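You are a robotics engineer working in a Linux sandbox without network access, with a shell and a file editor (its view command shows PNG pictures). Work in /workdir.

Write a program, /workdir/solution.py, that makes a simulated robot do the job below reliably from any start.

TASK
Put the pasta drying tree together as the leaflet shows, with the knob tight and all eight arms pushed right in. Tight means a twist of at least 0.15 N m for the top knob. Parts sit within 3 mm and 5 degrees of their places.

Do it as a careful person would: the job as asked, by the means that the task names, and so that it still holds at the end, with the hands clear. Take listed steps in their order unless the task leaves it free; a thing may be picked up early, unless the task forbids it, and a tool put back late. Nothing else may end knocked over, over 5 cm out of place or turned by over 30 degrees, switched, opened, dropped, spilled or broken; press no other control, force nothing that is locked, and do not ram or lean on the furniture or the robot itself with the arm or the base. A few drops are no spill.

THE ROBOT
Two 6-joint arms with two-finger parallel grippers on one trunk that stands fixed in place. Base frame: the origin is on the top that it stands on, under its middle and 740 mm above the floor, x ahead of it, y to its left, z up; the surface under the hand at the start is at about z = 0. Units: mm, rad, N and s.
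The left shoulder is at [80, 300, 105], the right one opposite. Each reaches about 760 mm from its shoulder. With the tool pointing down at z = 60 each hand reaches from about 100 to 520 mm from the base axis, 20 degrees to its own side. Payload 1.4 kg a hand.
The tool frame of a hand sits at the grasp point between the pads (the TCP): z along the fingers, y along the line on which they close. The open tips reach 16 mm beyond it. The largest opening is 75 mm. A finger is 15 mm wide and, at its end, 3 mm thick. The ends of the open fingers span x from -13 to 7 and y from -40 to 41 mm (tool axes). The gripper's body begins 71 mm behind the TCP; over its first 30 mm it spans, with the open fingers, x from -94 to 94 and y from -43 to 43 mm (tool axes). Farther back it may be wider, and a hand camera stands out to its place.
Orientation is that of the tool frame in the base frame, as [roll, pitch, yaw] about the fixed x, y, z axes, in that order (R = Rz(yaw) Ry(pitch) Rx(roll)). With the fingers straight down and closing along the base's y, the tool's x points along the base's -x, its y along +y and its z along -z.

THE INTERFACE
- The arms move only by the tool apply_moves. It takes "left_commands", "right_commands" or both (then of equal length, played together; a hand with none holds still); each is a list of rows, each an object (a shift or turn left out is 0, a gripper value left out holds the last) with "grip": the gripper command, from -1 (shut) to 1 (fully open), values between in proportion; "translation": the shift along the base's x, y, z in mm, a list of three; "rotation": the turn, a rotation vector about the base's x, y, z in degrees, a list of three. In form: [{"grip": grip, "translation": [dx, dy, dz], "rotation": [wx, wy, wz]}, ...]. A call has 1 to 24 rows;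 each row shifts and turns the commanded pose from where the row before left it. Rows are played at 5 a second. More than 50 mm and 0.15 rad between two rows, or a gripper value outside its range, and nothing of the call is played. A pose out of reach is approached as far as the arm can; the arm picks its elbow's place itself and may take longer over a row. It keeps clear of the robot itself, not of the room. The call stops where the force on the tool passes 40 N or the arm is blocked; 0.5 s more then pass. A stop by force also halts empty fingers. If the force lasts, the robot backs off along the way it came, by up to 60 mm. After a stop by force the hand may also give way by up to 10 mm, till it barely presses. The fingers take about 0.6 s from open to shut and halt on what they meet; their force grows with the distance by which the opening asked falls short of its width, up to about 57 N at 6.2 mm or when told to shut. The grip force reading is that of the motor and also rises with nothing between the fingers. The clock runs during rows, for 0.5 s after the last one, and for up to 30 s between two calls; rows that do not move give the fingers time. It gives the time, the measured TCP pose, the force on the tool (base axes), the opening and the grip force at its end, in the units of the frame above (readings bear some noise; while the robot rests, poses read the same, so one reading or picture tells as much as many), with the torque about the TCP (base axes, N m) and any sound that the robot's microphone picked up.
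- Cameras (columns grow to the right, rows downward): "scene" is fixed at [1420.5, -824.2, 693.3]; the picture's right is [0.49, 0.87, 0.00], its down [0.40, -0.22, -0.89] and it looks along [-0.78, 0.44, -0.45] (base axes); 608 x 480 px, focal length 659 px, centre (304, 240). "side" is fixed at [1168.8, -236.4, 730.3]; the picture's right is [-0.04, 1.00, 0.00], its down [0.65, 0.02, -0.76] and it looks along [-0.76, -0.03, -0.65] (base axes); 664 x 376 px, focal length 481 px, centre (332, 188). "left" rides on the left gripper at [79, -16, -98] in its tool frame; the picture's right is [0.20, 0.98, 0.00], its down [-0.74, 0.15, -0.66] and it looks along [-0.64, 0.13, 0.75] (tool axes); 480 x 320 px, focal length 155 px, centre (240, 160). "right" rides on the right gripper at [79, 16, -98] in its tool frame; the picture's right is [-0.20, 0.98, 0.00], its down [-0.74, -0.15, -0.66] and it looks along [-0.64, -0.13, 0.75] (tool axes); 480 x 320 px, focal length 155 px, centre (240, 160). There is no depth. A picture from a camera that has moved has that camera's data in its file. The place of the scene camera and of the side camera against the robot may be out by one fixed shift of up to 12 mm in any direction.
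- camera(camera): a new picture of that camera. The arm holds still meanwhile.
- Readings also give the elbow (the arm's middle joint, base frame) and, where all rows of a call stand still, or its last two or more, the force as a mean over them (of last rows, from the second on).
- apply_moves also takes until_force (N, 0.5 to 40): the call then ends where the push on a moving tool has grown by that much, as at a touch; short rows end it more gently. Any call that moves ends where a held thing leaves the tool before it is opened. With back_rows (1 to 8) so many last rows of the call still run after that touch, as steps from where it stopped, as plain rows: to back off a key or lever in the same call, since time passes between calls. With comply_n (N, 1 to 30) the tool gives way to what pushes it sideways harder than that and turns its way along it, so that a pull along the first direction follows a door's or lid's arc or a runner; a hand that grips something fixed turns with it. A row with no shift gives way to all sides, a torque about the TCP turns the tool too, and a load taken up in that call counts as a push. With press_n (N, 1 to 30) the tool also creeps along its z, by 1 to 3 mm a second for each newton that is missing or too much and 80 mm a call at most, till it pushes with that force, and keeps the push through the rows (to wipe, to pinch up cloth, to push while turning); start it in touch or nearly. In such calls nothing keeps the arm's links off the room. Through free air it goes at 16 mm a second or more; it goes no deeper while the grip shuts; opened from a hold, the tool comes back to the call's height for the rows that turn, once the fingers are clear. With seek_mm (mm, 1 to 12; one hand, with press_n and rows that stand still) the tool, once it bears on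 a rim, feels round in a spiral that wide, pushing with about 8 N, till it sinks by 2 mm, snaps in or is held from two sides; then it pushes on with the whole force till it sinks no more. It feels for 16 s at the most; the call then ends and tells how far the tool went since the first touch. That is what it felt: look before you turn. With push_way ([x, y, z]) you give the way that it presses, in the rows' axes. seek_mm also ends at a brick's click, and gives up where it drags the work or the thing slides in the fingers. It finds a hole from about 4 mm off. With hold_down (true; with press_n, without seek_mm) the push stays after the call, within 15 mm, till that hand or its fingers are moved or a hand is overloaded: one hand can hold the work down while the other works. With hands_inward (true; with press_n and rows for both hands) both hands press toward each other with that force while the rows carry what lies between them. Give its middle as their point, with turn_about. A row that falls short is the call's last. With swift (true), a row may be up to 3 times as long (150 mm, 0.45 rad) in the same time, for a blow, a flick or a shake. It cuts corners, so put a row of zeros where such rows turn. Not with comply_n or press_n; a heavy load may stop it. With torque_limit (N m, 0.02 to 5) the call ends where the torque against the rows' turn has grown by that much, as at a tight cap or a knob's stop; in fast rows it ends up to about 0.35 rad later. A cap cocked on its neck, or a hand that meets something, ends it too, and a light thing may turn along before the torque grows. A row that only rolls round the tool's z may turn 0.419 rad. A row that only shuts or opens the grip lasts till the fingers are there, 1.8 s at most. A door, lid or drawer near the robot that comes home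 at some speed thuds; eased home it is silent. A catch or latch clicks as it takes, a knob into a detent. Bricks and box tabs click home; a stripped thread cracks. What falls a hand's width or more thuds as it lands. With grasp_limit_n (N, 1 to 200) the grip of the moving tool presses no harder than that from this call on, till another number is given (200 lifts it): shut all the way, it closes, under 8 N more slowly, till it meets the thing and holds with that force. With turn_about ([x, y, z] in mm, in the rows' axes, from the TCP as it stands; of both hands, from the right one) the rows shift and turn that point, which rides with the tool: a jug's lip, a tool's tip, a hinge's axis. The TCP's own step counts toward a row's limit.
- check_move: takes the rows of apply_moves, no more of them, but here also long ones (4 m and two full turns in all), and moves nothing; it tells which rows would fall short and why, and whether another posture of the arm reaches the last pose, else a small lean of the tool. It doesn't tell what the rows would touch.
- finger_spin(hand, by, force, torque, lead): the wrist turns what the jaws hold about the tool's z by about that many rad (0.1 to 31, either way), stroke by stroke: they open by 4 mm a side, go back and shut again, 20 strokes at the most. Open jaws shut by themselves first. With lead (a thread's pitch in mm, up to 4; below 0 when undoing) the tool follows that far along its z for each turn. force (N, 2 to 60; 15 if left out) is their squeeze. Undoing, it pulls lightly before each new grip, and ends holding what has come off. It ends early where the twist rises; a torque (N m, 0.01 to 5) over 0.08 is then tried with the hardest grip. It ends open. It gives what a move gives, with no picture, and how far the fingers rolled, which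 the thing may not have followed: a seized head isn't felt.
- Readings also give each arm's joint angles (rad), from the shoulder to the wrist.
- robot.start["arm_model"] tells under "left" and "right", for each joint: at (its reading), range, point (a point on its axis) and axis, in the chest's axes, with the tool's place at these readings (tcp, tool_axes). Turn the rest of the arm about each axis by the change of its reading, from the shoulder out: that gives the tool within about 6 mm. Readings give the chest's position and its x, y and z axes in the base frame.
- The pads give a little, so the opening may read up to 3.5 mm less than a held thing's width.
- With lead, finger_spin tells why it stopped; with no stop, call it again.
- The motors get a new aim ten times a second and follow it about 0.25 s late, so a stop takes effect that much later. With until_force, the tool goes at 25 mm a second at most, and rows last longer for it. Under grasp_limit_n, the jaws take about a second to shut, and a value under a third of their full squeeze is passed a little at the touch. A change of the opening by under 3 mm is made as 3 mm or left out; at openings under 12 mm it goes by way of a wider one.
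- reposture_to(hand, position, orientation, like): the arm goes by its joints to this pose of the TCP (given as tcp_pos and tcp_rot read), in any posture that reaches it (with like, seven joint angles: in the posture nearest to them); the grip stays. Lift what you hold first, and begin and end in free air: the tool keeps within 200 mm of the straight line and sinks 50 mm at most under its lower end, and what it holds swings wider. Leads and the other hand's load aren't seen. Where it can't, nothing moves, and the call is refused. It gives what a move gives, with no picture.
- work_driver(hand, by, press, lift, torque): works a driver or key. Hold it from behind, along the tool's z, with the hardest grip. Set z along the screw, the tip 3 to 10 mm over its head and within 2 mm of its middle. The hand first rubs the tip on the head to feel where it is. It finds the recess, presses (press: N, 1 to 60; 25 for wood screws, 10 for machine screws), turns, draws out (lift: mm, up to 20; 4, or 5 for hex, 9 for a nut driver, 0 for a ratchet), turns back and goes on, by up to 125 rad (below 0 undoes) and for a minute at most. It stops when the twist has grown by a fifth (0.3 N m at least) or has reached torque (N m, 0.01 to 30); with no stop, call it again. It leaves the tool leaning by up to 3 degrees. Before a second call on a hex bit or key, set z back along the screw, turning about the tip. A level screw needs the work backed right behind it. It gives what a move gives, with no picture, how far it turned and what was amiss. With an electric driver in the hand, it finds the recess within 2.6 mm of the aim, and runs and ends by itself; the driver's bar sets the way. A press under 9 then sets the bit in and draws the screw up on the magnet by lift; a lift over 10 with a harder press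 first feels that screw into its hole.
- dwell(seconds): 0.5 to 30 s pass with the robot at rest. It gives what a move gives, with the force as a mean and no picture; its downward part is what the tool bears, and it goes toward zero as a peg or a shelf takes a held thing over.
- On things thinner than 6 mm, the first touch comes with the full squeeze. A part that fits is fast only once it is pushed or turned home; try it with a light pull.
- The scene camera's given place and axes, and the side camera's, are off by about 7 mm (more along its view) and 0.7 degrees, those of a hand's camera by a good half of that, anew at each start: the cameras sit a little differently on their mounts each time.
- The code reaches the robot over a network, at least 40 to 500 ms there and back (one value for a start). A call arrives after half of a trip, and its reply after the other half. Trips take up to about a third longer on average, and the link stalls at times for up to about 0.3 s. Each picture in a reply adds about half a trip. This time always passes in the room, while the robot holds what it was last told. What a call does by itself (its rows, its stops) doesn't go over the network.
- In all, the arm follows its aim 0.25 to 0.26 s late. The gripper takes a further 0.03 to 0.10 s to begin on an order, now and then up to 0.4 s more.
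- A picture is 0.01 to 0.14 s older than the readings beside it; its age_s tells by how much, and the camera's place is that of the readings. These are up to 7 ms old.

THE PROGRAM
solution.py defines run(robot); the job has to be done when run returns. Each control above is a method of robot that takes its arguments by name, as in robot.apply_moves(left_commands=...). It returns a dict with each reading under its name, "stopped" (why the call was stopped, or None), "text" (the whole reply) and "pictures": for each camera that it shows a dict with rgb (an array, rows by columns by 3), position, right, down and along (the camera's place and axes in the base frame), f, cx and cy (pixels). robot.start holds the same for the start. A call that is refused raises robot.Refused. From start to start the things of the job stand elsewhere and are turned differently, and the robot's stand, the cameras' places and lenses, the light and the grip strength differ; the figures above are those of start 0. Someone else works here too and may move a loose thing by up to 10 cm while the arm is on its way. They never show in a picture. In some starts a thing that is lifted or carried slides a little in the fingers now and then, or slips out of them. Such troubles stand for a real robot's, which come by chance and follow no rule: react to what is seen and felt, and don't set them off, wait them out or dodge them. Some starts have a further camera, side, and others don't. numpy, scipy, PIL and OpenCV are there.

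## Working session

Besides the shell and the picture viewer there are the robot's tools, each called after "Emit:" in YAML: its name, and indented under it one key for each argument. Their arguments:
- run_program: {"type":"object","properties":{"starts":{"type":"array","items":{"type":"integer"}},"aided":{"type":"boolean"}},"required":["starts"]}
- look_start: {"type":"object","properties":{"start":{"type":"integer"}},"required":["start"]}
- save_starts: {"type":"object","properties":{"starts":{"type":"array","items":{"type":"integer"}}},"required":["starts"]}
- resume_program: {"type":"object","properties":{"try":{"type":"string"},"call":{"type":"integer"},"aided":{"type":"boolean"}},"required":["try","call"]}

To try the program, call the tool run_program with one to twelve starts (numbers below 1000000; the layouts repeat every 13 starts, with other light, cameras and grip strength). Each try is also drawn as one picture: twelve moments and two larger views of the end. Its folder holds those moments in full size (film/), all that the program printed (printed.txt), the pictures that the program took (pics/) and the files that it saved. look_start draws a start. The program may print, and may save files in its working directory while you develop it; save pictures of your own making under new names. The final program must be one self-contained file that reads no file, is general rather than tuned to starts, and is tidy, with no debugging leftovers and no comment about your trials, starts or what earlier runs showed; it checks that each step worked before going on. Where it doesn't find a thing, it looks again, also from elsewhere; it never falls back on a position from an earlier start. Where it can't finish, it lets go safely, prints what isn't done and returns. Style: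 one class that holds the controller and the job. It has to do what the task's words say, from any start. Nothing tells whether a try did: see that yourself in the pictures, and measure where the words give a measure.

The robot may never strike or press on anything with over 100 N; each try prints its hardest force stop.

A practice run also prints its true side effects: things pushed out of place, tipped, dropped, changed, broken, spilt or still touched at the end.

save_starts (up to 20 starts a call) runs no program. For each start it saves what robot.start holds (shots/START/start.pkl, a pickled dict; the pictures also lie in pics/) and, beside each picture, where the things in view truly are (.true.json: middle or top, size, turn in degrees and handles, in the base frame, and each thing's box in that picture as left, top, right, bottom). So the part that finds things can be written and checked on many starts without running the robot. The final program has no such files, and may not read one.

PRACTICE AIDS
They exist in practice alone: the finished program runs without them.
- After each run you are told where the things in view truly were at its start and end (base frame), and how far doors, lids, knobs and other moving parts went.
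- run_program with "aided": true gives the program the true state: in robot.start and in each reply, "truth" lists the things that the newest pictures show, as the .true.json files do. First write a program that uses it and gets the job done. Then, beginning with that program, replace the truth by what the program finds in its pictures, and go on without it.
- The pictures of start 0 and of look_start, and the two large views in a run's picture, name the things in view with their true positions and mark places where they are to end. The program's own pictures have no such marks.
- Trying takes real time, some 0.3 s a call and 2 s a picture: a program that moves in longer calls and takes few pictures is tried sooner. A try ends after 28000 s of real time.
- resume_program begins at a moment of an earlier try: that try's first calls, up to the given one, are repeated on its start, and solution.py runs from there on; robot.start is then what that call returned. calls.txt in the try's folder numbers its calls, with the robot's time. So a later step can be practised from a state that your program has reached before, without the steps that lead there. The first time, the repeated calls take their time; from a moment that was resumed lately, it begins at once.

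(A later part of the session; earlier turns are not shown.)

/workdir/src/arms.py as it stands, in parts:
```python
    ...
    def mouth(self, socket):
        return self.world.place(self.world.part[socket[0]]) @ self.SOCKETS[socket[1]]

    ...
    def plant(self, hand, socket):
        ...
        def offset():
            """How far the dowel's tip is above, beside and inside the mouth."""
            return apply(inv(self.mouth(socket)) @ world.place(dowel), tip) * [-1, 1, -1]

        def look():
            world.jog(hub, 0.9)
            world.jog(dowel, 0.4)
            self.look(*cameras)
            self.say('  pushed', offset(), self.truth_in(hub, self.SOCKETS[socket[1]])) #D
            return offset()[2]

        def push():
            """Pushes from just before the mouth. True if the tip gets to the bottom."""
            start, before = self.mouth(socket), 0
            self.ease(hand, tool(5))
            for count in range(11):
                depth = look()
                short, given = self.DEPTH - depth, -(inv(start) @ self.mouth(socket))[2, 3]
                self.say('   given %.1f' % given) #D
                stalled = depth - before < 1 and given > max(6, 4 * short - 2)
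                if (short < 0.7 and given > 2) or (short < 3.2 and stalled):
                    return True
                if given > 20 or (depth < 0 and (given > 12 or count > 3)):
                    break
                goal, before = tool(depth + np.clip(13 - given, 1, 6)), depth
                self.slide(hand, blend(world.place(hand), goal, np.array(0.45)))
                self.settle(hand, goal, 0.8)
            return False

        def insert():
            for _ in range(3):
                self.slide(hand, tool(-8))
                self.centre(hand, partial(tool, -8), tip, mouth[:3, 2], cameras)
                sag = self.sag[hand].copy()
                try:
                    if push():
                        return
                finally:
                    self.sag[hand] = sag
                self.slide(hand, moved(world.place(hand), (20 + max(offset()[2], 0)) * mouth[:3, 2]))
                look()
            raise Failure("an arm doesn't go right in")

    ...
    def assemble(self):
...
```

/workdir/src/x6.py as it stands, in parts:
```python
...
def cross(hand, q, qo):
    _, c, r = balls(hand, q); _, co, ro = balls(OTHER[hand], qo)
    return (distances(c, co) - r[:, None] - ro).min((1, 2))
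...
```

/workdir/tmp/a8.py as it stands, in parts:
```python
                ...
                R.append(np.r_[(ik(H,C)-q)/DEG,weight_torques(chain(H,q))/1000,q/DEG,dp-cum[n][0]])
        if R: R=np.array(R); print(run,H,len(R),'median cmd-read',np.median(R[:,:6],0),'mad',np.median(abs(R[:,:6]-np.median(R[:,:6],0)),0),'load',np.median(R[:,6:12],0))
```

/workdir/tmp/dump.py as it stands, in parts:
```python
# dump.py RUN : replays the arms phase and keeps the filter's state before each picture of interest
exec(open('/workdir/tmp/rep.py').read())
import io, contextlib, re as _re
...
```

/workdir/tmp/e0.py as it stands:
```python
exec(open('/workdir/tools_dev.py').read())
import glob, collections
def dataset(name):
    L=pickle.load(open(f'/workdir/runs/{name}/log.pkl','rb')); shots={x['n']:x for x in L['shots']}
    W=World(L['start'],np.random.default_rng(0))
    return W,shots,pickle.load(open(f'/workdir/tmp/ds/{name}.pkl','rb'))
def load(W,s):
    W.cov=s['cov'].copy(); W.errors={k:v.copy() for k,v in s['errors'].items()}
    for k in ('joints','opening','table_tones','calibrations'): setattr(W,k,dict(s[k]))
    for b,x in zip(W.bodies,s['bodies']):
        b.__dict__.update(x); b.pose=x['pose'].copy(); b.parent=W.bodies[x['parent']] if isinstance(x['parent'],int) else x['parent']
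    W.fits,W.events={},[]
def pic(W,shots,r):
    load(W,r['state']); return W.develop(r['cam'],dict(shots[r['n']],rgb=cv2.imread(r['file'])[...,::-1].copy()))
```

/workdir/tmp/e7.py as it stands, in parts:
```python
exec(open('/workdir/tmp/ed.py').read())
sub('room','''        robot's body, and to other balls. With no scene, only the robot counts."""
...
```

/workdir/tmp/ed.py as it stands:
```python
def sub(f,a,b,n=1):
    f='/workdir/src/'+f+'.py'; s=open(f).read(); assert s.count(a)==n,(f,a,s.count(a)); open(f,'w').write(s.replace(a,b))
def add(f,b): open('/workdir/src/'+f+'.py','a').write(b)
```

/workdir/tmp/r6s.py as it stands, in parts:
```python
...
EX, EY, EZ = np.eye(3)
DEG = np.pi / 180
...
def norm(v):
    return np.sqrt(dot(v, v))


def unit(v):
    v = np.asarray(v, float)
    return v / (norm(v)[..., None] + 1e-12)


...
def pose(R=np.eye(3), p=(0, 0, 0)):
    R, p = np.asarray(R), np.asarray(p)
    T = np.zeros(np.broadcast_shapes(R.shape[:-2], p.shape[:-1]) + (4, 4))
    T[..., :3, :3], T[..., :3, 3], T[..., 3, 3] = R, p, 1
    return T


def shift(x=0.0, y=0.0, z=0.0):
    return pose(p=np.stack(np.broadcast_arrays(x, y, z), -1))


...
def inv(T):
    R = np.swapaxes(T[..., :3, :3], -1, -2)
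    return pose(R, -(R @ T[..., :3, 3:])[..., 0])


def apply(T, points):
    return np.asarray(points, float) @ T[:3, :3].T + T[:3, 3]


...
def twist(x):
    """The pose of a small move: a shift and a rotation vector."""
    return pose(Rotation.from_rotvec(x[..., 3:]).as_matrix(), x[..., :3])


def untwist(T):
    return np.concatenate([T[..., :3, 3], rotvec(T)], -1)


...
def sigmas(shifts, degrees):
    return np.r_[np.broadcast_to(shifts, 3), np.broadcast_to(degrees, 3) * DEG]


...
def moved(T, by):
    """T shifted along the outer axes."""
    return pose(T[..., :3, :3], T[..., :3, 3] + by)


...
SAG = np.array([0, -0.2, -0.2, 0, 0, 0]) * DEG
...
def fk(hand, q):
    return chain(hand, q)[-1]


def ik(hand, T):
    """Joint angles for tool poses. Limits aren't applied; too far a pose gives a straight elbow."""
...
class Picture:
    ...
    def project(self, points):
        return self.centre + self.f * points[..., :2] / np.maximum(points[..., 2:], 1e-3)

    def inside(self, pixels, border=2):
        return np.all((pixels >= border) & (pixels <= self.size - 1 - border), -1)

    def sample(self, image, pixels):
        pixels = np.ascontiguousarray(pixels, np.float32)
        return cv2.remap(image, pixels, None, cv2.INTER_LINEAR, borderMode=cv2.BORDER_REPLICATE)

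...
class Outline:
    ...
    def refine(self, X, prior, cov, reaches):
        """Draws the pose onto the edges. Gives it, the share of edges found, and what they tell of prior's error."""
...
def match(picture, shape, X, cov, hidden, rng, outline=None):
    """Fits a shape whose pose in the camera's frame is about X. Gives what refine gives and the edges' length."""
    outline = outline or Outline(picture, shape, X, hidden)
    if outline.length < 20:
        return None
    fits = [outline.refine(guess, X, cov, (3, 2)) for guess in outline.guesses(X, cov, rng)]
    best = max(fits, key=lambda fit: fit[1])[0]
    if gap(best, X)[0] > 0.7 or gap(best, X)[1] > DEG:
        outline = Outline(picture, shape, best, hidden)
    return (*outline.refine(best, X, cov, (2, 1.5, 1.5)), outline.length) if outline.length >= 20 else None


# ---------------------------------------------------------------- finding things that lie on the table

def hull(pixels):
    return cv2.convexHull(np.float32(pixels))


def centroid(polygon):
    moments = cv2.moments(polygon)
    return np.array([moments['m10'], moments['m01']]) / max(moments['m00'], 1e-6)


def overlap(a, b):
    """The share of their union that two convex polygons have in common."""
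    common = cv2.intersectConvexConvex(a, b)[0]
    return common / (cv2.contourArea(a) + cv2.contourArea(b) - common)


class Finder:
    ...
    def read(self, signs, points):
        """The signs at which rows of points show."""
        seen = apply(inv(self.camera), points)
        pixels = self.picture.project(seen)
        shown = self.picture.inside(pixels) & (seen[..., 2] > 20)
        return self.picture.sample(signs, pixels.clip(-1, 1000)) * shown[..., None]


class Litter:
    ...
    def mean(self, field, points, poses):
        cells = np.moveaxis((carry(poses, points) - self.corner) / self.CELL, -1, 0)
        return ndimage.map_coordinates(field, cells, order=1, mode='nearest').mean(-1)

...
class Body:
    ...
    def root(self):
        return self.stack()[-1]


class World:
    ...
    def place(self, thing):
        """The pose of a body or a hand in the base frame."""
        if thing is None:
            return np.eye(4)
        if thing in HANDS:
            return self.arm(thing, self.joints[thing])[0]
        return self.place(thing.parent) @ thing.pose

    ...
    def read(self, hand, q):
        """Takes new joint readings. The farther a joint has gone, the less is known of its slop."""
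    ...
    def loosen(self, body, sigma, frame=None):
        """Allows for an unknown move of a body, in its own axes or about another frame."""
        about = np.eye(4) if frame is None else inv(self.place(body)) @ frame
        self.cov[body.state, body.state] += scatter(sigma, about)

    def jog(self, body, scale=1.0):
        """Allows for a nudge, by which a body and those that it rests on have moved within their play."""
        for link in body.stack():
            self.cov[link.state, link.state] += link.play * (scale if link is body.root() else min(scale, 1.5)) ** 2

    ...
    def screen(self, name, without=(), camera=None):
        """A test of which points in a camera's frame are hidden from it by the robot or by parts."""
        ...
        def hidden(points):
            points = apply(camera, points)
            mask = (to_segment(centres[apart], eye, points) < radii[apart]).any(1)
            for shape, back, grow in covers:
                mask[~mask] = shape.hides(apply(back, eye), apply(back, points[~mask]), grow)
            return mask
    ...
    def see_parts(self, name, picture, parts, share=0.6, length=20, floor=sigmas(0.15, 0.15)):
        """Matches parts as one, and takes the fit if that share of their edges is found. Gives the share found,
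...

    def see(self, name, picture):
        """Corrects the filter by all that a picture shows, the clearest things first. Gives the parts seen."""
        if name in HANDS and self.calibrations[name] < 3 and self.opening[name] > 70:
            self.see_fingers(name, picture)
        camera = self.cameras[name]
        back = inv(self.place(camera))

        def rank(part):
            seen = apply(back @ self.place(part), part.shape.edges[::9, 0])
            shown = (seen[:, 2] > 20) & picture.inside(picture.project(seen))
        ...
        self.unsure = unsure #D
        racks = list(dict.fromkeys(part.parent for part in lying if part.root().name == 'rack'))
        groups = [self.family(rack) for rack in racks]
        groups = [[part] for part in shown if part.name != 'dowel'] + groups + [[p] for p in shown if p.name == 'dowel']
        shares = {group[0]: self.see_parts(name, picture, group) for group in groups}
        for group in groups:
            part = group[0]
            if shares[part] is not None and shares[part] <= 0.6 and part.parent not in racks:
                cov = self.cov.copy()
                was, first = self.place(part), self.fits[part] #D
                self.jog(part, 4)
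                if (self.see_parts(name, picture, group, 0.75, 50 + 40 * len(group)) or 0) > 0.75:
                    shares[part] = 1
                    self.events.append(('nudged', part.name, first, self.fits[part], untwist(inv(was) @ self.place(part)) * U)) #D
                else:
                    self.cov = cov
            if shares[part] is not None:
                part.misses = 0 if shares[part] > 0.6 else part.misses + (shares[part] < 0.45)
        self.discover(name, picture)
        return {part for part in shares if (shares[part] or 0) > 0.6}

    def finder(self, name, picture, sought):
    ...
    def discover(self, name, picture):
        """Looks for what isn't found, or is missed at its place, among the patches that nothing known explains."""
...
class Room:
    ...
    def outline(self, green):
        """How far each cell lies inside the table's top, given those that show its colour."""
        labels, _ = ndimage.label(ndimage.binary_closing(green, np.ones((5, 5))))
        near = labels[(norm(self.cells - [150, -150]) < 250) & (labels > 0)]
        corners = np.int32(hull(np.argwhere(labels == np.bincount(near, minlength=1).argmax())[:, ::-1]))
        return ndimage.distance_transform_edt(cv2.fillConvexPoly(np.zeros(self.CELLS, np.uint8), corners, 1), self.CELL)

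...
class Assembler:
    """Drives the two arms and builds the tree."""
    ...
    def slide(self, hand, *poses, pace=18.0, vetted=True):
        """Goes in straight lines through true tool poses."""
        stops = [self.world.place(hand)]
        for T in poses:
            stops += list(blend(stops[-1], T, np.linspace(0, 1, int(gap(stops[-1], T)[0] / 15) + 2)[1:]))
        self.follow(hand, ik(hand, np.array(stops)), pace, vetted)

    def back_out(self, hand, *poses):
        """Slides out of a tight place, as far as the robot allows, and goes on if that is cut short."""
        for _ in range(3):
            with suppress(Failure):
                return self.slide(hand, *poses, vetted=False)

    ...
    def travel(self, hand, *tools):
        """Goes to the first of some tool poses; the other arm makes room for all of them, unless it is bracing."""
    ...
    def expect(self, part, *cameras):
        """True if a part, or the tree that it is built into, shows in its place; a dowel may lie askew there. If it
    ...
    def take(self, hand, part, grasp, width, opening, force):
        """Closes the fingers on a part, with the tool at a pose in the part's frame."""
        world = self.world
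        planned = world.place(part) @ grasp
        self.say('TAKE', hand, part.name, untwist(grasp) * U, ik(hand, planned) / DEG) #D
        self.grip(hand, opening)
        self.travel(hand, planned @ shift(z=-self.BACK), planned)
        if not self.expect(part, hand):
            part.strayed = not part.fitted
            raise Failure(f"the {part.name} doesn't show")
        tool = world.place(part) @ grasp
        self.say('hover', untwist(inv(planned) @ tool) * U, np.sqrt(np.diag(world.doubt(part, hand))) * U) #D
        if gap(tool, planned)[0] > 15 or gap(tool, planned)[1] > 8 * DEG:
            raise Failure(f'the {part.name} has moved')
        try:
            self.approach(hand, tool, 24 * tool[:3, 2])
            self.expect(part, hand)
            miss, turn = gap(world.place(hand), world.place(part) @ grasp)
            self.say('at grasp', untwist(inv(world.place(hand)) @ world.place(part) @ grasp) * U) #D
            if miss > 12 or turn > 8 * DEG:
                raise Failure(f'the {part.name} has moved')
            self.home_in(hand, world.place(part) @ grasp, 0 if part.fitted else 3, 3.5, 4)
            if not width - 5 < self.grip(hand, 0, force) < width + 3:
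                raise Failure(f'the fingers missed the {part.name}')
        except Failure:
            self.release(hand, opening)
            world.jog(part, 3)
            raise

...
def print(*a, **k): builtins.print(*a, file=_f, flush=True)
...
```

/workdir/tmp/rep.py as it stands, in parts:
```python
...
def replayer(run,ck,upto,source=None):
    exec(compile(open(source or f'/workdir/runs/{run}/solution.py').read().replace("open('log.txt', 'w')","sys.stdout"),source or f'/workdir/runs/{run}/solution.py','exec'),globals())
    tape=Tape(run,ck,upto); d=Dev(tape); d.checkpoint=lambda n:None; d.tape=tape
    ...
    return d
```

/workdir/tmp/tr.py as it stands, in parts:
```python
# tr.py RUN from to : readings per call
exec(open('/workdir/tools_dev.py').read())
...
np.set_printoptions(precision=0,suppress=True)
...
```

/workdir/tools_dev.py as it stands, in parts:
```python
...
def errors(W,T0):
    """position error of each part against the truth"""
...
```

```bash
cd /workdir && python3 - <<'E'
exec(open('tmp/ed.py').read())
sub('picture', """    return (*outline.refine(best, X, cov, (2, 1.5, 1.5)), outline.length) if outline.length >= 20 else None
""", """    return (*outline.refine(best, X, cov, (2, 1.5, 1.5)), outline.length) if outline.length >= 20 else None


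def overhang(picture, X, hidden):
    \"\"\"How far a dowel whose sides fit at X has to slide along itself to end where it is plainly seen to. Wood
    between two edges speaks for the dowel, unless some other thing lies behind it.\"\"\"
    along, slides = np.arange(-110, 111), np.arange(-24, 25)
    across = np.outer((-6, -2.4, 0, 2.4, 6), unit(np.cross(EZ, inv(X)[:3, 3])))
    seen = apply(X, along[:, None, None] * EZ + across)
    pixels = picture.project(seen)
    covered, backed = (hidden(far * seen.reshape(-1, 3)).reshape(-1, 5).any(1) for far in (1, 8))
    shown = ((seen[..., 2] > 20) & picture.inside(pixels)).all(1) & ~covered
    steps = np.gradient(pixels[:, 2], axis=0)
    way = round(np.arctan2(steps[110, 0], -steps[110, 1]) / np.pi * picture.WAYS) % picture.WAYS
    sides = picture.sample(picture.edges[way], pixels[:, ::4]).min(1)
    wood = picture.sample(picture.colours['pale'], pixels[:, 1:4]).mean(1)
    evidence = (wood * np.where(backed, 1, 0.8 + 1.2 * sides) - 1) * shown * np.minimum(norm(steps), 1.5)
    merits = (np.abs(along - slides[:, None]) < 85) @ evidence
    return min(slides[merits > merits.max() - 1], key=abs) if merits.max() > merits[24] + 5.5 else 0
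""")
sub('world', """    def see(self, name, picture):
""", """    def see_ends(self, name, picture, dowel):
        \"\"\"Corrects where a dowel lies lengthwise, of which its long edges tell nothing.\"\"\"
        X = inv(self.place(self.cameras[name])) @ self.place(dowel)
        if slide := overhang(picture, X, self.screen(name, [dowel])):
            self.events.append(('slid', self.dowels.index(dowel), slide)) #D
            dowel.pose = dowel.pose @ shift(z=slide)
            self.loosen(dowel, sigmas((0, 0, 3), 0))
            self.see_parts(name, picture, [dowel])

    def see(self, name, picture):
""")
sub('world', """                cov = self.cov.copy()
""", """                cov, plain = self.cov.copy(), max(0.75, shares[part] + 0.33 * (part in racks))
""")
sub('world', """                if (self.see_parts(name, picture, group, 0.75, 50 + 40 * len(group)) or 0) > 0.75:
""", """                if (self.see_parts(name, picture, group, plain, 50 + 40 * len(group)) or 0) > plain:
""")
sub('world', """        self.discover(name, picture)
        return {part for part in shares if (shares[part] or 0) > 0.6}
""", """        seen = [part for part in shares if (shares[part] or 0) > 0.6]
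        for part in seen:
            if part.name == 'dowel' and not part.fitted:
                self.see_ends(name, picture, part)
        self.discover(name, picture)
        return set(seen)
""")
sub('job', """        self.travel(hand, planned @ shift(z=-self.BACK), planned)
        if not self.expect(part, hand):
""", """        self.travel(hand, planned @ shift(z=-self.BACK), planned)
        if part.root().name == 'rack':
            world.jog(part.root(), 6)
        if not self.expect(part, hand):
""")
sub('arms', """                stalled = depth - before < 1 and given > max(6, 4 * short - 2)
                if (short < 0.7 and given > 2) or (short < 3.2 and stalled):
""", """                if depth - before < 1 and short < 3.2 and given > 3 * max(1, short):
""")
sub('arms', """        def insert():
""", """        def withdraw():
            \"\"\"Draws the tip out of the socket, though the tree follows it some way, and sees where it ends.\"\"\"
            for _ in range(3):
                self.back_out(hand, moved(world.place(hand), (20 + max(offset()[2], 0)) * mouth[:3, 2]))
                world.loosen(dowel, sigmas((0, 0, 2), 0))
                if look() < -5:
                    break

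        def insert():
""")
sub('arms', """                self.slide(hand, moved(world.place(hand), (20 + max(offset()[2], 0)) * mouth[:3, 2]))
                look()
""", """                withdraw()
""")
E
cat > tmp/e6.py <<'E'
exec(open('/workdir/tmp/e0.py').read())
rng=np.random.default_rng(1); R=[]
for name in sys.argv[1:]:
    W,shots,recs=dataset(name); done=set()
    for r in recs:
        if r['tag']!='hover': continue
        P=pic(W,shots,r); D=W.bodies[r['part']]; c=r['cam']
        if D.root().name!='rack' or r['part'] in done: continue
        done.add(r['part']); W.discover=lambda *a:None
        rel=lambda: inv(W.place(c))@W.place(D)
        W.see(c,P); ref0=rel(); row=[]
        for k in range(4):
            P=pic(W,shots,r); off=np.r_[rng.uniform(-13,13,2),0,0,0,rng.uniform(-3,3)*DEG]*(k>0); D.root().pose=D.root().pose@twist(off)
            W.jog(D.root(),6); ok=False
            for _ in range(3):
                if D in W.see(c,P): ok=True; break
                W.loosen(D,sigmas((2.5,2.5,1),(2,2,0)))
            if k==0: ref=rel(); e=untwist(inv(ref0)@ref)
            else: e=untwist(inv(ref)@rel())
            row.append('%s(%.1f %.1f %.1f°)%s'%('' if ok else 'X',norm(e[:2]),e[2],norm(e[3:5])/DEG,'s' if any(x[0]=='slid' for x in W.events) else ''))
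            R.append((k,ok,norm(e[:2]),abs(e[2])))
        print(name[-7:],r['n'],r['part'],'%s'%(W.fits.get(D.root()) and float(W.fits[D.root()][0])),*row,flush=True)
R=np.array(R); p=R[R[:,0]>0]; print('perturbed: ok %.2f'%p[:,1].mean(),'lat>3',(p[:,2]>3).mean().round(2),'ax>3',(p[:,3]>3).mean().round(2))
E
./py tmp/e6.py 045_start76 045_start80 045_start75 045_start73 045_start78 045_start81 2>&1 | tail -45
```

```text
start76 562 16 0.77 (0.3 -1.4 0.1°)s (0.1 9.3 0.0°)s (0.7 0.9 0.1°) (0.5 1.0 0.1°)
start80 615 13 0.74 (0.3 0.5 0.1°) (0.2 -0.3 0.1°)s (0.0 0.1 0.1°) (0.1 -0.3 0.0°)s
start80 689 14 0.73 (0.6 0.3 0.1°) (0.1 -0.4 0.0°) (0.0 0.0 0.0°) (0.0 -0.0 0.0°)
start80 756 20 0.75 (9.1 8.1 0.4°) (0.0 -0.0 0.0°) (0.0 0.0 0.0°) (0.0 0.0 0.0°)
start80 2105 19 0.91 (1.1 -1.5 0.6°) (0.1 1.2 0.2°) (0.1 0.0 0.0°) (0.1 -0.0 0.0°)
start80 2149 16 0.77 (0.2 0.2 0.1°) (0.1 -0.0 0.0°) (0.0 -0.0 0.0°) (0.0 0.1 0.0°)
start80 2208 15 0.88 (0.2 0.2 0.1°) (0.0 -0.0 0.0°) (0.1 -0.0 0.1°)s (0.0 -0.0 0.0°)
start80 2253 18 0.82 (1.0 -0.3 0.2°) (0.0 0.0 0.0°) (0.1 0.0 0.0°) (0.1 0.0 0.0°)
start80 2308 17 0.64 (2.7 -0.2 1.9°) (1.1 -0.3 0.3°) (3.5 -0.4 1.9°) (0.4 0.1 0.1°)
start75 495 16 0.84 (0.2 0.6 0.1°) (0.2 0.1 0.1°) (0.0 0.1 0.0°) (0.0 -3.4 0.1°)
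start75 535 15 0.72 (0.3 -0.2 0.1°) (0.1 0.2 0.1°) (0.2 -0.1 0.0°) (0.2 0.2 0.1°)
start75 579 20 0.93 (0.2 1.4 0.1°) (0.1 -1.8 0.2°) (0.0 -0.0 0.0°) (0.1 -1.8 0.2°)
start75 618 19 0.82 (0.2 -0.2 0.1°) (0.0 -0.0 0.0°) (0.0 -0.0 0.0°) (1.0 4.2 0.5°)
start75 673 13 0.7 (1.9 -0.8 0.2°) (0.8 0.4 1.0°) (0.1 -0.1 0.0°) (3.4 1.5 0.7°)
start75 729 14 0.69 (0.2 -0.1 0.1°) (0.0 -0.0 0.0°) (0.0 -0.0 0.1°) (0.0 -0.1 0.1°)
start75 785 18 0.8 (0.5 -0.0 0.1°) (0.1 0.0 0.1°)s (0.1 -0.0 0.0°)s (0.1 -0.1 0.0°)
start75 866 17 0.69 (0.3 -0.1 0.1°) (0.1 0.0 0.0°) (0.3 0.0 0.0°) (0.3 0.0 0.0°)
start73 607 13 0.87 (0.1 -0.1 0.1°) (0.2 0.1 0.1°) (0.0 -0.1 0.0°) (0.3 2.1 0.2°)
start73 670 14 0.89 (0.6 -0.1 0.1°) (0.0 -1.1 0.0°) (0.1 -1.2 0.0°) (0.0 -1.1 0.0°)
start73 710 16 0.93 (0.5 1.4 0.0°) (0.0 0.0 0.0°) (0.1 -1.3 0.1°) (0.1 -1.4 0.1°)
start73 759 20 0.88 (0.1 -0.0 0.0°) (0.0 -0.0 0.0°) (0.0 0.0 0.0°) (0.0 -0.0 0.0°)
start73 799 15 0.86 (0.1 -0.2 0.1°) (0.0 0.5 0.0°) (0.0 0.4 0.0°) (0.0 0.4 0.0°)
start73 851 17 0.95 (0.1 -0.0 0.0°) (0.0 -0.0 0.0°) (0.1 0.0 0.0°) (0.0 0.0 0.0°)
start73 919 19 0.86 (0.1 -0.3 0.0°) (0.0 0.0 0.0°) (0.0 -0.0 0.0°) (0.1 0.0 0.0°)
start73 965 18 0.83 (0.0 -0.0 0.0°) (0.1 0.1 0.0°) (0.2 -0.1 0.0°) (0.5 2.4 0.1°)
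start78 526 16 0.84 (0.2 -0.2 0.1°) (0.0 -0.0 0.0°) (0.1 -0.1 0.1°) (0.1 -0.2 0.1°)
start78 590 15 0.89 (0.2 1.7 0.1°) (0.1 -2.0 0.1°) (0.1 1.0 0.0°) (0.0 -0.1 0.0°)
start78 634 17 0.91 (0.3 0.2 0.1°) (0.0 0.0 0.0°) (0.0 -0.0 0.0°) (0.0 0.0 0.0°)
start78 676 18 0.84 (0.1 0.2 0.2°) (0.0 -0.0 0.0°) (0.1 0.0 0.0°) (0.5 -2.9 0.3°)
start78 809 14 0.79 (0.1 -0.2 0.1°) (0.0 0.0 0.0°) (0.0 0.0 0.0°) (0.0 0.0 0.0°)
start78 862 13 0.92 (0.2 -0.5 0.1°) (0.0 -0.0 0.0°) (0.0 0.0 0.0°) (0.0 0.0 0.0°)
start78 938 19 0.89 (0.2 0.1 0.1°) (0.2 0.1 0.0°) (0.1 -0.1 0.0°) (0.2 -0.2 0.0°)
start78 987 20 0.97 (1.4 0.2 0.1°) (0.0 0.0 0.0°) (0.2 -1.9 0.0°) (0.6 -0.0 0.1°)
start81 602 16 0.84 (0.2 0.4 0.1°) (0.0 -0.3 0.0°) (0.0 -0.1 0.0°) (0.1 -0.4 0.0°)
start81 640 14 0.84 (0.2 0.3 0.1°) (0.0 -1.8 0.1°) (0.1 0.1 0.0°) (0.1 0.2 0.1°)
start81 690 15 0.68 (1.2 -2.6 0.2°) (0.0 0.0 0.0°) (1.2 1.0 0.8°) (1.9 0.9 0.4°)s
start81 741 17 0.81 (0.3 0.1 0.1°) (0.1 -0.1 0.1°) (0.2 0.0 0.1°) (0.0 -0.0 0.0°)
start81 804 13 0.83 (0.5 -0.4 0.4°) (0.2 -0.4 0.1°) (0.0 -0.4 0.1°) (0.0 0.0 0.0°)
start81 851 18 0.83 (0.1 -0.2 0.2°) (0.1 -0.0 0.0°) (0.3 -1.1 0.1°) (0.3 -1.2 0.1°)
start81 906 20 0.79 (0.2 0.2 0.1°) (0.0 0.1 0.0°) (0.2 -0.1 0.1°) (0.1 0.1 0.1°)
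start81 973 19 0.85 (0.5 0.1 0.2°) (0.1 0.1 0.0°) (0.1 0.1 0.0°) (0.0 0.0 0.0°)
perturbed: ok 1.00 lat>3 0.02 ax>3 0.02
```

```bash
cd /workdir && pkill -f "xargs -P2 -n1 ./py tmp/dump.py"; pkill -f tmp/dump.py; for k in '7 1' '7 2' '8 1' '8 2' '8 3' '8 4' '8 5'; do ./st 045_start75 "push in arm $k" | cut -c1-170 | grep -E "STEP|PAIR|FETCH|TAKE|hover|at grasp|FAIL|lifted|event" | head -9; done; ./st 045_start84 'lay the lower foot 1' | cut -c1-170 | head -24;  ./st 045_start84 'lay the lower foot 4' | cut -c1-170 | head -12
```

```text
[782 #238] STEP push in arm 7 1
[782 #238] PAIR ('dark hub', 1) 5 18.2 [18. 10.]
[782 #238] FETCH dowel direct 18.2 right detour 45.6 (28.5, 'right', array([ 299.82, -317.78, 6. ]))
[782 #238] TAKE right dowel [ 5.64 9.77 -4.1 36.47 -63.17 52.09] [-15.78 63.13 43.56 39.33 -11.8 103.58]
[785 #239] event right nudged rack (0.42, 531) (0.81, 464) [-11.28 5.63 -0.01 -0. -0. -0.21]
[786 #240] hover [-7.65 10.08 4. -0.01 -0.18 0.03] [0.51 0.92 0.66 1.02 0.6 0.28]
[789 #241] at grasp [ -2.08 -18.92 10.9 2.57 -1.71 0.47]
[791 #241] FAILURE the dowel has moved
[791 #241] STEP push in arm 7 2
[798 #245] PAIR ('dark hub', 3) 5 28.2 [12. 28.]
[798 #245] FETCH dowel direct 28.2 right detour 45.1 (28.5, 'right', array([ 304.02, -300.76, 6. ]))
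[807 #249] FETCH dowel direct 27.7 right detour 44.7 (28.0, 'right', array([ 308.36, -316.18, 6. ]))
[807 #249] TAKE right dowel [ 8.49 8.49 0. 35.18 -84.93 35.18] [ -8.97 54.25 63.4 19.54 15.72 106.22]
[811 #250] hover [ 0.04 0. -0.11 0.15 -0.02 0.03] [0.36 0.43 0.36 0.19 0.17 0.39]
[814 #251] at grasp [-2.84 -7.27 6.22 0.42 -0.54 0.5 ]
[820 #252] lifted 10.9 [ 1.44 0.05 1.13 -0.05 0.23 0.01] [0.55 0.67 0.35 0.74 0.59 0.52]
[860 #269] event left nudged dowel (0.49, 140) (0.77, 133) [ 0.29 2.34 0.46 -1.49 0.18 -0.02]
[860 #269] STEP push in arm 8 1
[860 #269] PAIR ('dark hub', 1) 4 9.9 [10.]
[860 #269] FETCH dowel direct 9.9 right detour inf None
[860 #269] TAKE right dowel [ 8.36 8.36 -2.08 31.3 -75.57 37.31] [-13.44 62.76 49.54 21.79 2.97 102.64]
[866 #270] hover [-0.07 -0.02 -0.03 -0. -0.02 0.02] [0.34 0.39 0.34 0.15 0.15 0.23]
[869 #271] at grasp [ -3.73 -18.86 6.96 2.23 -0.74 -0.19]
[871 #271] FAILURE the dowel has moved
[871 #271] STEP push in arm 8 2
[878 #275] PAIR ('dark hub', 1) 4 14.7 [15.]
[878 #275] FETCH dowel direct 14.7 right detour 34.1 (16.8, 'right', array([ 284.09, -339.44, 6. ]))
[878 #275] TAKE right dowel [ 8.2 8.2 21.89 29.36 -70.88 38.26] [-12.74 66.62 43.41 22.93 -1.63 103.08]
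[881 #276] hover [ 0.16 -0.29 -0.12 -0.02 -0.02 0.07] [0.42 0.48 0.39 0.19 0.18 0.5 ]
[884 #277] at grasp [ -4.32 -18.61 7.68 1.73 -0.34 -0.04]
[886 #277] FAILURE the dowel has moved
[886 #277] STEP push in arm 8 3
[893 #281] PAIR ('dark hub', 1) 4 19.9 [20.]
[893 #281] FETCH dowel direct 19.9 right detour 38.3 (21.0, 'right', array([ 308.46, -300.27, 6. ]))
[893 #281] TAKE right dowel [ 8.2 8.2 21.89 29.36 -70.88 38.26] [-12.61 66.87 42.97 23.1 -1.25 103.46]
[896 #282] hover [ 0.15 -0.29 -0.09 0.01 -0.01 -0.04] [0.42 0.49 0.39 0.19 0.18 0.68]
[899 #283] at grasp [ -4.29 -14.96 7.82 1.42 -0.71 0.61]
[901 #283] FAILURE the dowel has moved
[901 #283] STEP push in arm 8 4
[908 #287] PAIR ('dark hub', 1) 4 25.4 [25.]
[908 #287] FETCH dowel direct 25.4 right detour 41.2 (23.9, 'right', array([ 316.69, -313.35, 6. ]))
[908 #287] TAKE right dowel [ 5.64 5.64 -0.7 33.24 -80.26 36.28] [-11.91 66.54 41.64 27.22 9.19 104.28]
[911 #288] hover [ 0.09 -0.23 -0.12 -0. -0.03 0.05] [0.41 0.47 0.38 0.19 0.18 0.81]
[914 #289] at grasp [ -6.98 -20.5 7.84 2.57 -1.27 -0.16]
[916 #289] FAILURE the dowel has moved
[916 #289] STEP push in arm 8 5
[923 #293] PAIR ('dark hub', 1) 4 27.6 [28.]
[923 #293] FETCH dowel direct 27.6 right detour 41.4 (24.1, 'right', array([ 405.91, -344.82, 6. ]))
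[923 #293] TAKE right dowel [ 7.69 7.69 -30.07 74.66 30.92 -117.19] [-11.77 62. 49.88 18.6 -10.01 -75.56]
[926 #294] hover [-0.04 0.05 0.02 -0.01 -0.06 -0.03] [0.44 0.37 0.56 0.17 0.19 0.93]
[929 #295] at grasp [-0.06 0.42 0.07 -0.21 -0.1 0.29]
[932 #296] lifted 10.9 [ 0.01 -0.09 -0.33 -0.08 -1.07 -0.25] [0.85 0.58 0.66 0.47 0.7 0.53]
[948 #300] event right nudged dowel (0.59, 281) (0.97, 299) [ 1.78 -0.65 4.16 1. 1.08 -0.14]
[951 #302] event right nudged pale hub (0.57, 191) (0.93, 205) [ 1.88 1.76 -0. -1.17 0.82 1.12]
[32 #14] STEP lay the lower foot 1
[36 #18] SEARCH knob [585.5 -97.44 15. ] False
[38 #19] SEARCH knob [ 0. -100. 0.] False
[40 #20] SEARCH knob [ 0. 100. 0.] False
[43 #21] SEARCH knob [ 200. -100. 0.] False
[46 #22] SEARCH knob [200. 100. 0.] False
[49 #23] SEARCH knob [-200. -300. 0.] False
[49 #23] SEARCH knob [ 200. -300. 0.] False
[52 #24] SEARCH knob [ 400. -100. 0.] False
[55 #25] SEARCH knob [ 400. -300. 0.] False
[57 #26] SEARCH knob [ 600. -100. 0.] False
[60 #27] SEARCH knob [ 400. -500. 0.] False
[63 #28] SEARCH knob [ 600. -300. 0.] False
[66 #29] SEARCH knob [ 600. -500. 0.] False
[68 #30] SEARCH knob [ 800. -300. 0.] False
[70 #31] SEARCH knob [ 600. -700. 0.] False
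[72 #32] SEARCH knob [ 800. -500. 0.] False
[74 #33] FAILURE the knob isn't to be found
[174 #77] STEP lay the lower foot 4
[185 #85] SEARCH knob [ 0. -100. 0.] False
[188 #86] event right found knob 0.99 False [-145.99 70.44 17.5 ]
[188 #86] site 4.758860845711283 305 -100 75.0 []
[188 #86] FETCH lower foot direct 4.2 right detour inf None
[188 #86] TAKE right lower foot [-36. 0. 24. 0. 180.01 0. ] [ 19.54 9.84 117.49 52.75 -0.1 -45.37]
[191 #87] hover [ 0.07 0. 0. -0. -0. -0. ] [0.28 0.21 0.44 0.08 0.07 0.26]
[194 #88] at grasp [-1.22 -0.39 0.09 0.02 0. -0.34]
[197 #89] lifted 39.8 [-1.22 0.03 -0.7 -0.08 -0.83 -0.22] [0.37 0.29 0.55 0.4 0.25 0.26]
[200 #90] put lower foot [ 0.17 -0.92 -0.43 -0.17 -0.04 -0.18]
```

```bash
cd /workdir && ./st 045_start75 "push in arm 8 1" | cut -c1-250; ./py tmp/tr.py 045_start75 863 871 right | cut -c1-200; grep -n "Q_LOW\|Q_HIGH" src/kin.py | head -4; K=1.3 C=2 ./py tmp/sh.py 045_start75 270 271 >/dev/null; cp tmp/m.png tmp/m1.png; K=0.66 C=4 RAW=1 ./py tmp/sh.py 045_start84 1 2 3 4 7 8 11 12 19 20 85 86 | cut -c1-30 | tr '\n' ';'
```

```text
[860 #269] STEP push in arm 8 1
[860 #269] PAIR ('dark hub', 1) 4 9.9 [10.]
[860 #269] FETCH dowel direct 9.9 right detour inf None
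[860 #269] TAKE right dowel [ 8.36 8.36 -2.08 31.3 -75.57 37.31] [-13.44 62.76 49.54 21.79 2.97 102.64]
[866 #270] hover [-0.07 -0.02 -0.03 -0. -0.02 0.02] [0.34 0.39 0.34 0.15 0.15 0.23]
[869 #271] at grasp [ -3.73 -18.86 6.96 2.23 -0.74 -0.19]
[871 #271] FAILURE the dowel has moved
863 t1932 R p[ 457 -122 458] q[34 1 63 36 33 22] F[-2 -2 -6] w24
864 t1938 R p[ 696 -408 65] q[-13 49 65 22 2 103] F[ 1 -0 1] w24
865 t1939 R p[ 696 -407 64] q[-13 49 65 22 2 103] F[ 1 -0 2] w24
867 t1942 R p[ 718 -415 43] q[-13 57 56 23 2 104] F[-10 2 -0] w24
868 t1944 R p[ 740 -427 44] q[-14 63 46 24 2 104] F[-10 2 -0] w24
870 t1945 
871 t1948 R p[ 702 -416 87] q[-13 48 64 20 2 104] F[ 8 -1 1] w24
147:Q_LOW = np.array([-2.58, -1.0, 0.30, -1.535, -1.53, -2.059])
148:Q_HIGH = np.array([2.58, 2.05, 3.05, 1.535, 1.53, 2.059])
190:    return np.minimum(q - Q_LOW, Q_HIGH - q).min(-1)
1 scene call 7;2 side call 8;3 left call 9;4 right call 10;7 right call 16;8 right call 19;11 left call 26;12 left call 28;19 right call 38;20 right call 40;85 left call 185;86 right call 188;
```

View /workdir/tmp/m1.png

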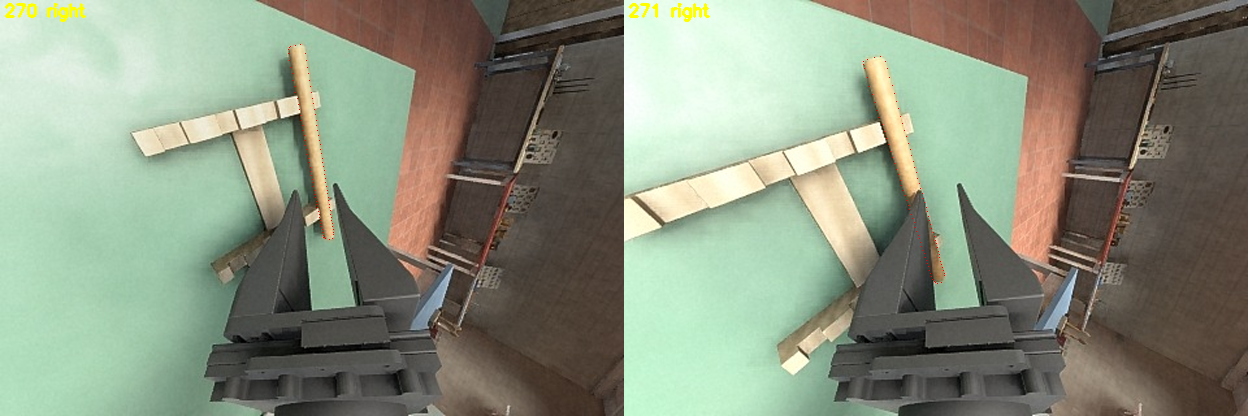

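View /workdir/tmp/m.png

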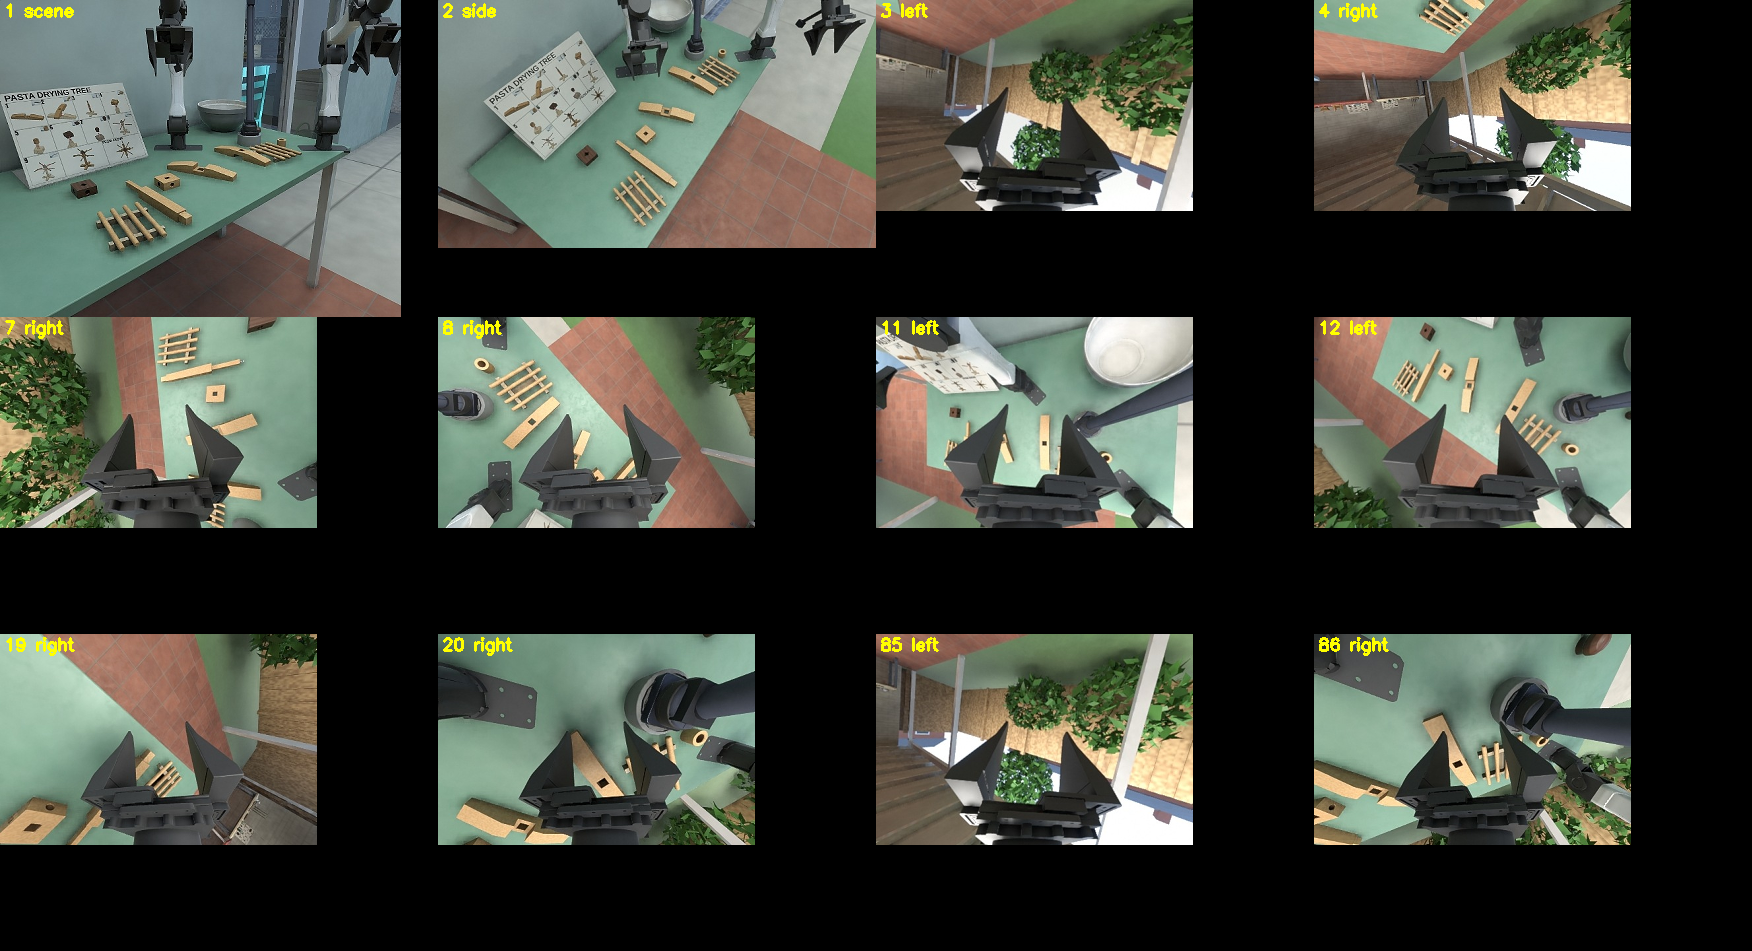

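```bash
cd /workdir && cat > tmp/f1.py <<'E'
exec(open('/workdir/tmp/rep.py').read())
name,ck,upto=sys.argv[1],int(sys.argv[2]),int(sys.argv[3])
d=replayer(name,ck,upto); d.say=lambda *a:None
orig=Assembler.send
def send(s,hand,rows,aim,**k):
    r=orig(s,hand,rows,aim,**k); q=s.world.joints[hand]
    print(s.robot.n,len(rows),'aim',aim[:3,3].round(0),'read',fk(hand,q)[:3,3].round(0),'cmd-read',((ik(hand,aim)-q)/DEG).round(1),'sag',(s.sag[hand]/DEG).round(1),'q',(q/DEG).round(0),'true z %.0f'%s.world.place(hand)[2,3]); return r
Assembler.send=send
try: d.assemble()
except Stop: pass
print('off',(d.world.errors['right'][6:12]/DEG).round(1), 'SAG',(SAG/DEG).round(2))
E
./py tmp/f1.py 045_start75 860 871 2>&1 | tail -12 | cut -c1-220; ./py tmp/f1.py 045_start75 916 931 2>&1 | tail -6 | cut -c1-220; sed -n 1,110p src/room.py
```

```text
861 2 aim [208. -64. 320.] read [212. -57. 312.] cmd-read [ 1.1 -0.5 -1.8  2.7  0.9  2.8] sag [ 0.4 -0.  -0.3  1.2  0.1  1.4] q [ 88. -18.  98.  61.  47. -46.] true z 320
863 24 aim [ 456. -118.  467.] read [ 457. -122.  458.] cmd-read [-0.5 -1.1  1.3 -2.8 -2.2  1.9] sag [ 0. -0. -0.  0.  0.  0.] q [34.  1. 63. 36. 33. 22.] true z 467
864 24 aim [ 691. -410.   50.] read [ 696. -408.   65.] cmd-read [-0.6 -0.3  4.1 -3.6 -0.9  1.5] sag [ 0. -0. -0.  0.  0.  0.] q [-13.  49.  65.  22.   2. 103.] true z 68
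865 3 aim [ 691. -412.   48.] read [ 696. -407.   64.] cmd-read [-0.7 -0.1  4.  -3.5 -0.7  1.4] sag [ 0. -0. -0.  0.  0.  0.] q [-13.  49.  65.  22.   2. 103.] true z 67
867 8 aim [ 715. -421.   33.] read [ 718. -415.   43.] cmd-read [-0.7  0.3  1.6 -1.3 -0.5  1.1] sag [ 0. -0. -0.  0.  0.  0.] q [-13.  57.  56.  23.   2. 104.] true z 46
868 7 aim [ 736. -432.   29.] read [ 740. -427.   45.] cmd-read [-0.6 -0.   3.3 -2.5 -0.4  1.2] sag [-0.3 -1.   1.  -1.   0.1  0.7] q [-14.  63.  46.  24.   2. 104.] true z 47
870 2 aim [ 736. -432.   29.] read [ 740. -427.   44.] cmd-read [-0.6 -0.1  3.3 -2.6 -0.4  1.2] sag [-0.3 -1.   1.  -1.   0.1  0.7] q [-14.  63.  46.  24.   2. 104.] true z 47
871 13 aim [ 699. -417.  103.] read [ 702. -416.   87.] cmd-read [-0.1 -3.   3.7 -3.2  0.3  1.1] sag [-0.3 -1.   1.  -1.   0.1  0.7] q [-13.  48.  64.  20.   2. 104.] true z 91
off [-0.   0.6 -0.2 -1.5  1.3 -1.6] SAG [ 0.  -0.2 -0.2  0.   0.   0. ]
off [-0.1  0.6 -0.2 -1.5  1.3 -1.6] SAG [ 0.  -0.2 -0.2  0.   0.   0. ]


# ---------------------------------------------------------------- where the arms can go

JOINT_REACH = np.array([450, 420, 330, 240, 180, 110.0])


class Room:
    """The table, what stands on it besides the parts, and the free ways between these."""

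    CELL, CORNER, CELLS, TALLEST = 10.0, np.array([-400.0, -1100.0, 0.0]), (140, 160), 290
    FOOTPRINTS = (((0, 0), 75), (BASE['left'][:2], 125), (BASE['right'][:2], 125))
    LEEWAY, ELBOW_ROOM, BODY_ROOM = 5 * DEG, 12, 5

    def __init__(self, world, rng):
        self.world, self.rng = world, rng
        self.views, self.refused = [], {hand: [] for hand in HANDS}
        self.forgive()
        self.cells = self.CORNER[:2] + self.CELL * np.indices(self.CELLS).transpose(1, 2, 0)
        self.top, self.table, self.wall = None, np.zeros(self.CELLS), (EX, -200.0)
        self.set_heights(np.full(self.CELLS, self.TALLEST))

    def forgive(self):
        """Forgets the postures in which a step has failed, the extra room that the robot has asked for, and the slack
        that a tight grasp has been allowed."""
        self.shunned, self.slack = {hand: [] for hand in HANDS}, 0
        self.elbow_room, self.body_room = self.ELBOW_ROOM, self.BODY_ROOM

    def set_heights(self, heights):
        self.heights = heights #D
        filled = (np.arange(40) * self.CELL <= heights[..., None]) & (heights[..., None] > 0)
        self.space = (ndimage.distance_transform_edt(~filled, self.CELL) - self.CELL).astype(np.float32)

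    def lookup(self, field, points):
        cells = (points - self.CORNER[:field.ndim]) / self.CELL
        return ndimage.map_coordinates(field, np.moveaxis(cells, -1, 0), order=1, mode='nearest')

    def note(self, name, picture):
        """Keeps what a picture tells of free space: wherever table or wood shows, nothing else stands."""
        table = picture.colours['table'] > 0.5
        other = (~table & (picture.colours['wood'] < 0.5)).astype(np.uint8)
        broad = cv2.morphologyEx(other, cv2.MORPH_OPEN, np.ones((5, 5)))
        drawn = cv2.morphologyEx(broad & (picture.colours['robot'] < 0.5), cv2.MORPH_CLOSE, np.ones((21, 21)))
        free = table | ((broad | drawn) == 0)
        kinds = np.where(self.world.covered(name, picture), 0, 1 + free + table).astype(np.uint8)
        self.views.append((name, self.world.joints.get(name), picture.f, picture.centre, kinds))

    def leaflet(self, solid, rim, facing):
        """The least and the greatest height of each cell, given that the leaflet leans back from its lower edge;
        that is sought among some cells."""
        edges = (shift(*self.cells[rim].T)[:, None] @ rz(facing + np.arange(-30, 31, 2) * DEG)).reshape(-1, 4, 4)
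        strip = np.transpose(grid((8, 16, 30), np.arange(-200, 201, 25), 0))
        behind, before = (self.lookup(solid * 1.0, carry(edges, k * strip)[..., :2]).mean(1) for k in (-1, 1))
        self.leaflet_fit = (behind - before).max(), edges[(behind - before).argmax()] #D
        if np.max(behind - before, initial=0) < 0.7:
            return np.zeros(self.CELLS), np.full(self.CELLS, self.TALLEST)
        edge = edges[np.argmax(behind - before)]
        ahead, aside = np.moveaxis((self.cells - edge[:2, 3]) @ edge[:2, :2], -1, 0)
        slope, near = np.clip(24 - 2 * ahead, 0, self.TALLEST), np.abs(ahead + 5) < 145
        return slope * (near & (np.abs(aside) < 210)), np.where(near & (np.abs(aside) < 350), slope, self.TALLEST)

    def votes(self, levels):
        """For each cell and level, how many noted pictures show it blocked, before wood and before the table."""
        voxels = np.concatenate([np.repeat(self.cells[:, :, None], len(levels), 2),
                                 np.broadcast_to(levels[:, None], self.CELLS + (len(levels), 1))], -1)
        votes = np.zeros((4,) + voxels.shape[:3], np.int16)
        for name, q, f, centre, kinds in self.views:
            camera = self.world.cameras[name].pose
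            seen = apply(inv(camera if q is None else self.world.arm(name, q)[0] @ camera), voxels)
            pixels = np.rint(centre + f * seen[..., :2] / np.maximum(seen[..., 2:], 1e-3))
            shown = (seen[..., 2] > 30) & np.all((pixels >= 0) & (pixels < kinds.shape[::-1]), -1)
            shown &= (norm(seen) < 750) | (q is None)
            kind = np.zeros(shown.shape, np.uint8)
            kind[shown] = kinds[tuple(pixels[shown].astype(int).T[::-1])]
            votes += kind == np.arange(4)[:, None, None, None]
        return votes[1:]

    def outline(self, green):
        """How far each cell lies inside the table's top, given those that show its colour."""
        labels, _ = ndimage.label(ndimage.binary_closing(green, np.ones((5, 5))))
        near = labels[(norm(self.cells - [150, -150]) < 250) & (labels > 0)]
        corners = np.int32(hull(np.argwhere(labels == np.bincount(near, minlength=1).argmax())[:, ::-1]))
        return ndimage.distance_transform_edt(cv2.fillConvexPoly(np.zeros(self.CELLS, np.uint8), corners, 1), self.CELL)

    def remap(self):
        """Carves the fixed obstacles out of all noted pictures. The table's outline is taken from the first ones,
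        which look down from high enough to tell it from the walls."""
        levels = np.arange(0, self.TALLEST, 20)
        blocked, wood, table = self.votes(levels)
        green = ndimage.binary_opening(table[..., 0] > 0.5 * (wood + blocked)[..., 0], np.ones((3, 3)))
        if self.top is None:
            self.top = self.outline(green)
        top, standing = self.top > 0, wood + table <= 0.2 * blocked
        spots = self.cells[top]
        front = unit(np.linalg.eigh(np.cov(spots.T))[1][:, 0])
        front = min((rz(a)[:2, :2] @ front * np.sign(front[0]) for a in np.arange(-12, 13) * DEG),
                    key=lambda way: np.ptp(spots @ way))
        depth, side = self.cells @ front - min(spots @ front), front[::-1] * [-1, 1]
        inside = np.minimum(self.cells @ side - min(spots @ side), max(spots @ side) - self.cells @ side)
        behind = (depth < 400) & (inside > 0)
        own = np.any([norm(self.cells - centre) < radius for centre, radius in self.FOOTPRINTS], 0)
        solid = ndimage.binary_opening(standing[..., 0] & ~own & (top | behind), np.ones((5, 5)))
        # A glossy thing mirrors the table at its foot, and shows only higher up.
        glossy = (standing & (blocked > 1))[..., :4].any(2) & ~own & behind & (inside > 70)
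        bodies = solid | ndimage.binary_opening(glossy, np.ones((5, 5)))
        overhang = (ndimage.distance_transform_edt(~bodies) <= 5 - self.slack / 6) & ~own
        standing &= solid[..., None] | (overhang[..., None] & (blocked > 1))
        standing = ndimage.binary_opening(standing, np.ones((3, 3, 1)))
        rim = solid & (depth > 150) & ndimage.binary_dilation(green, iterations=2)
        least, most = self.leaflet(solid, rim, np.arctan2(front[1], front[0]))
```

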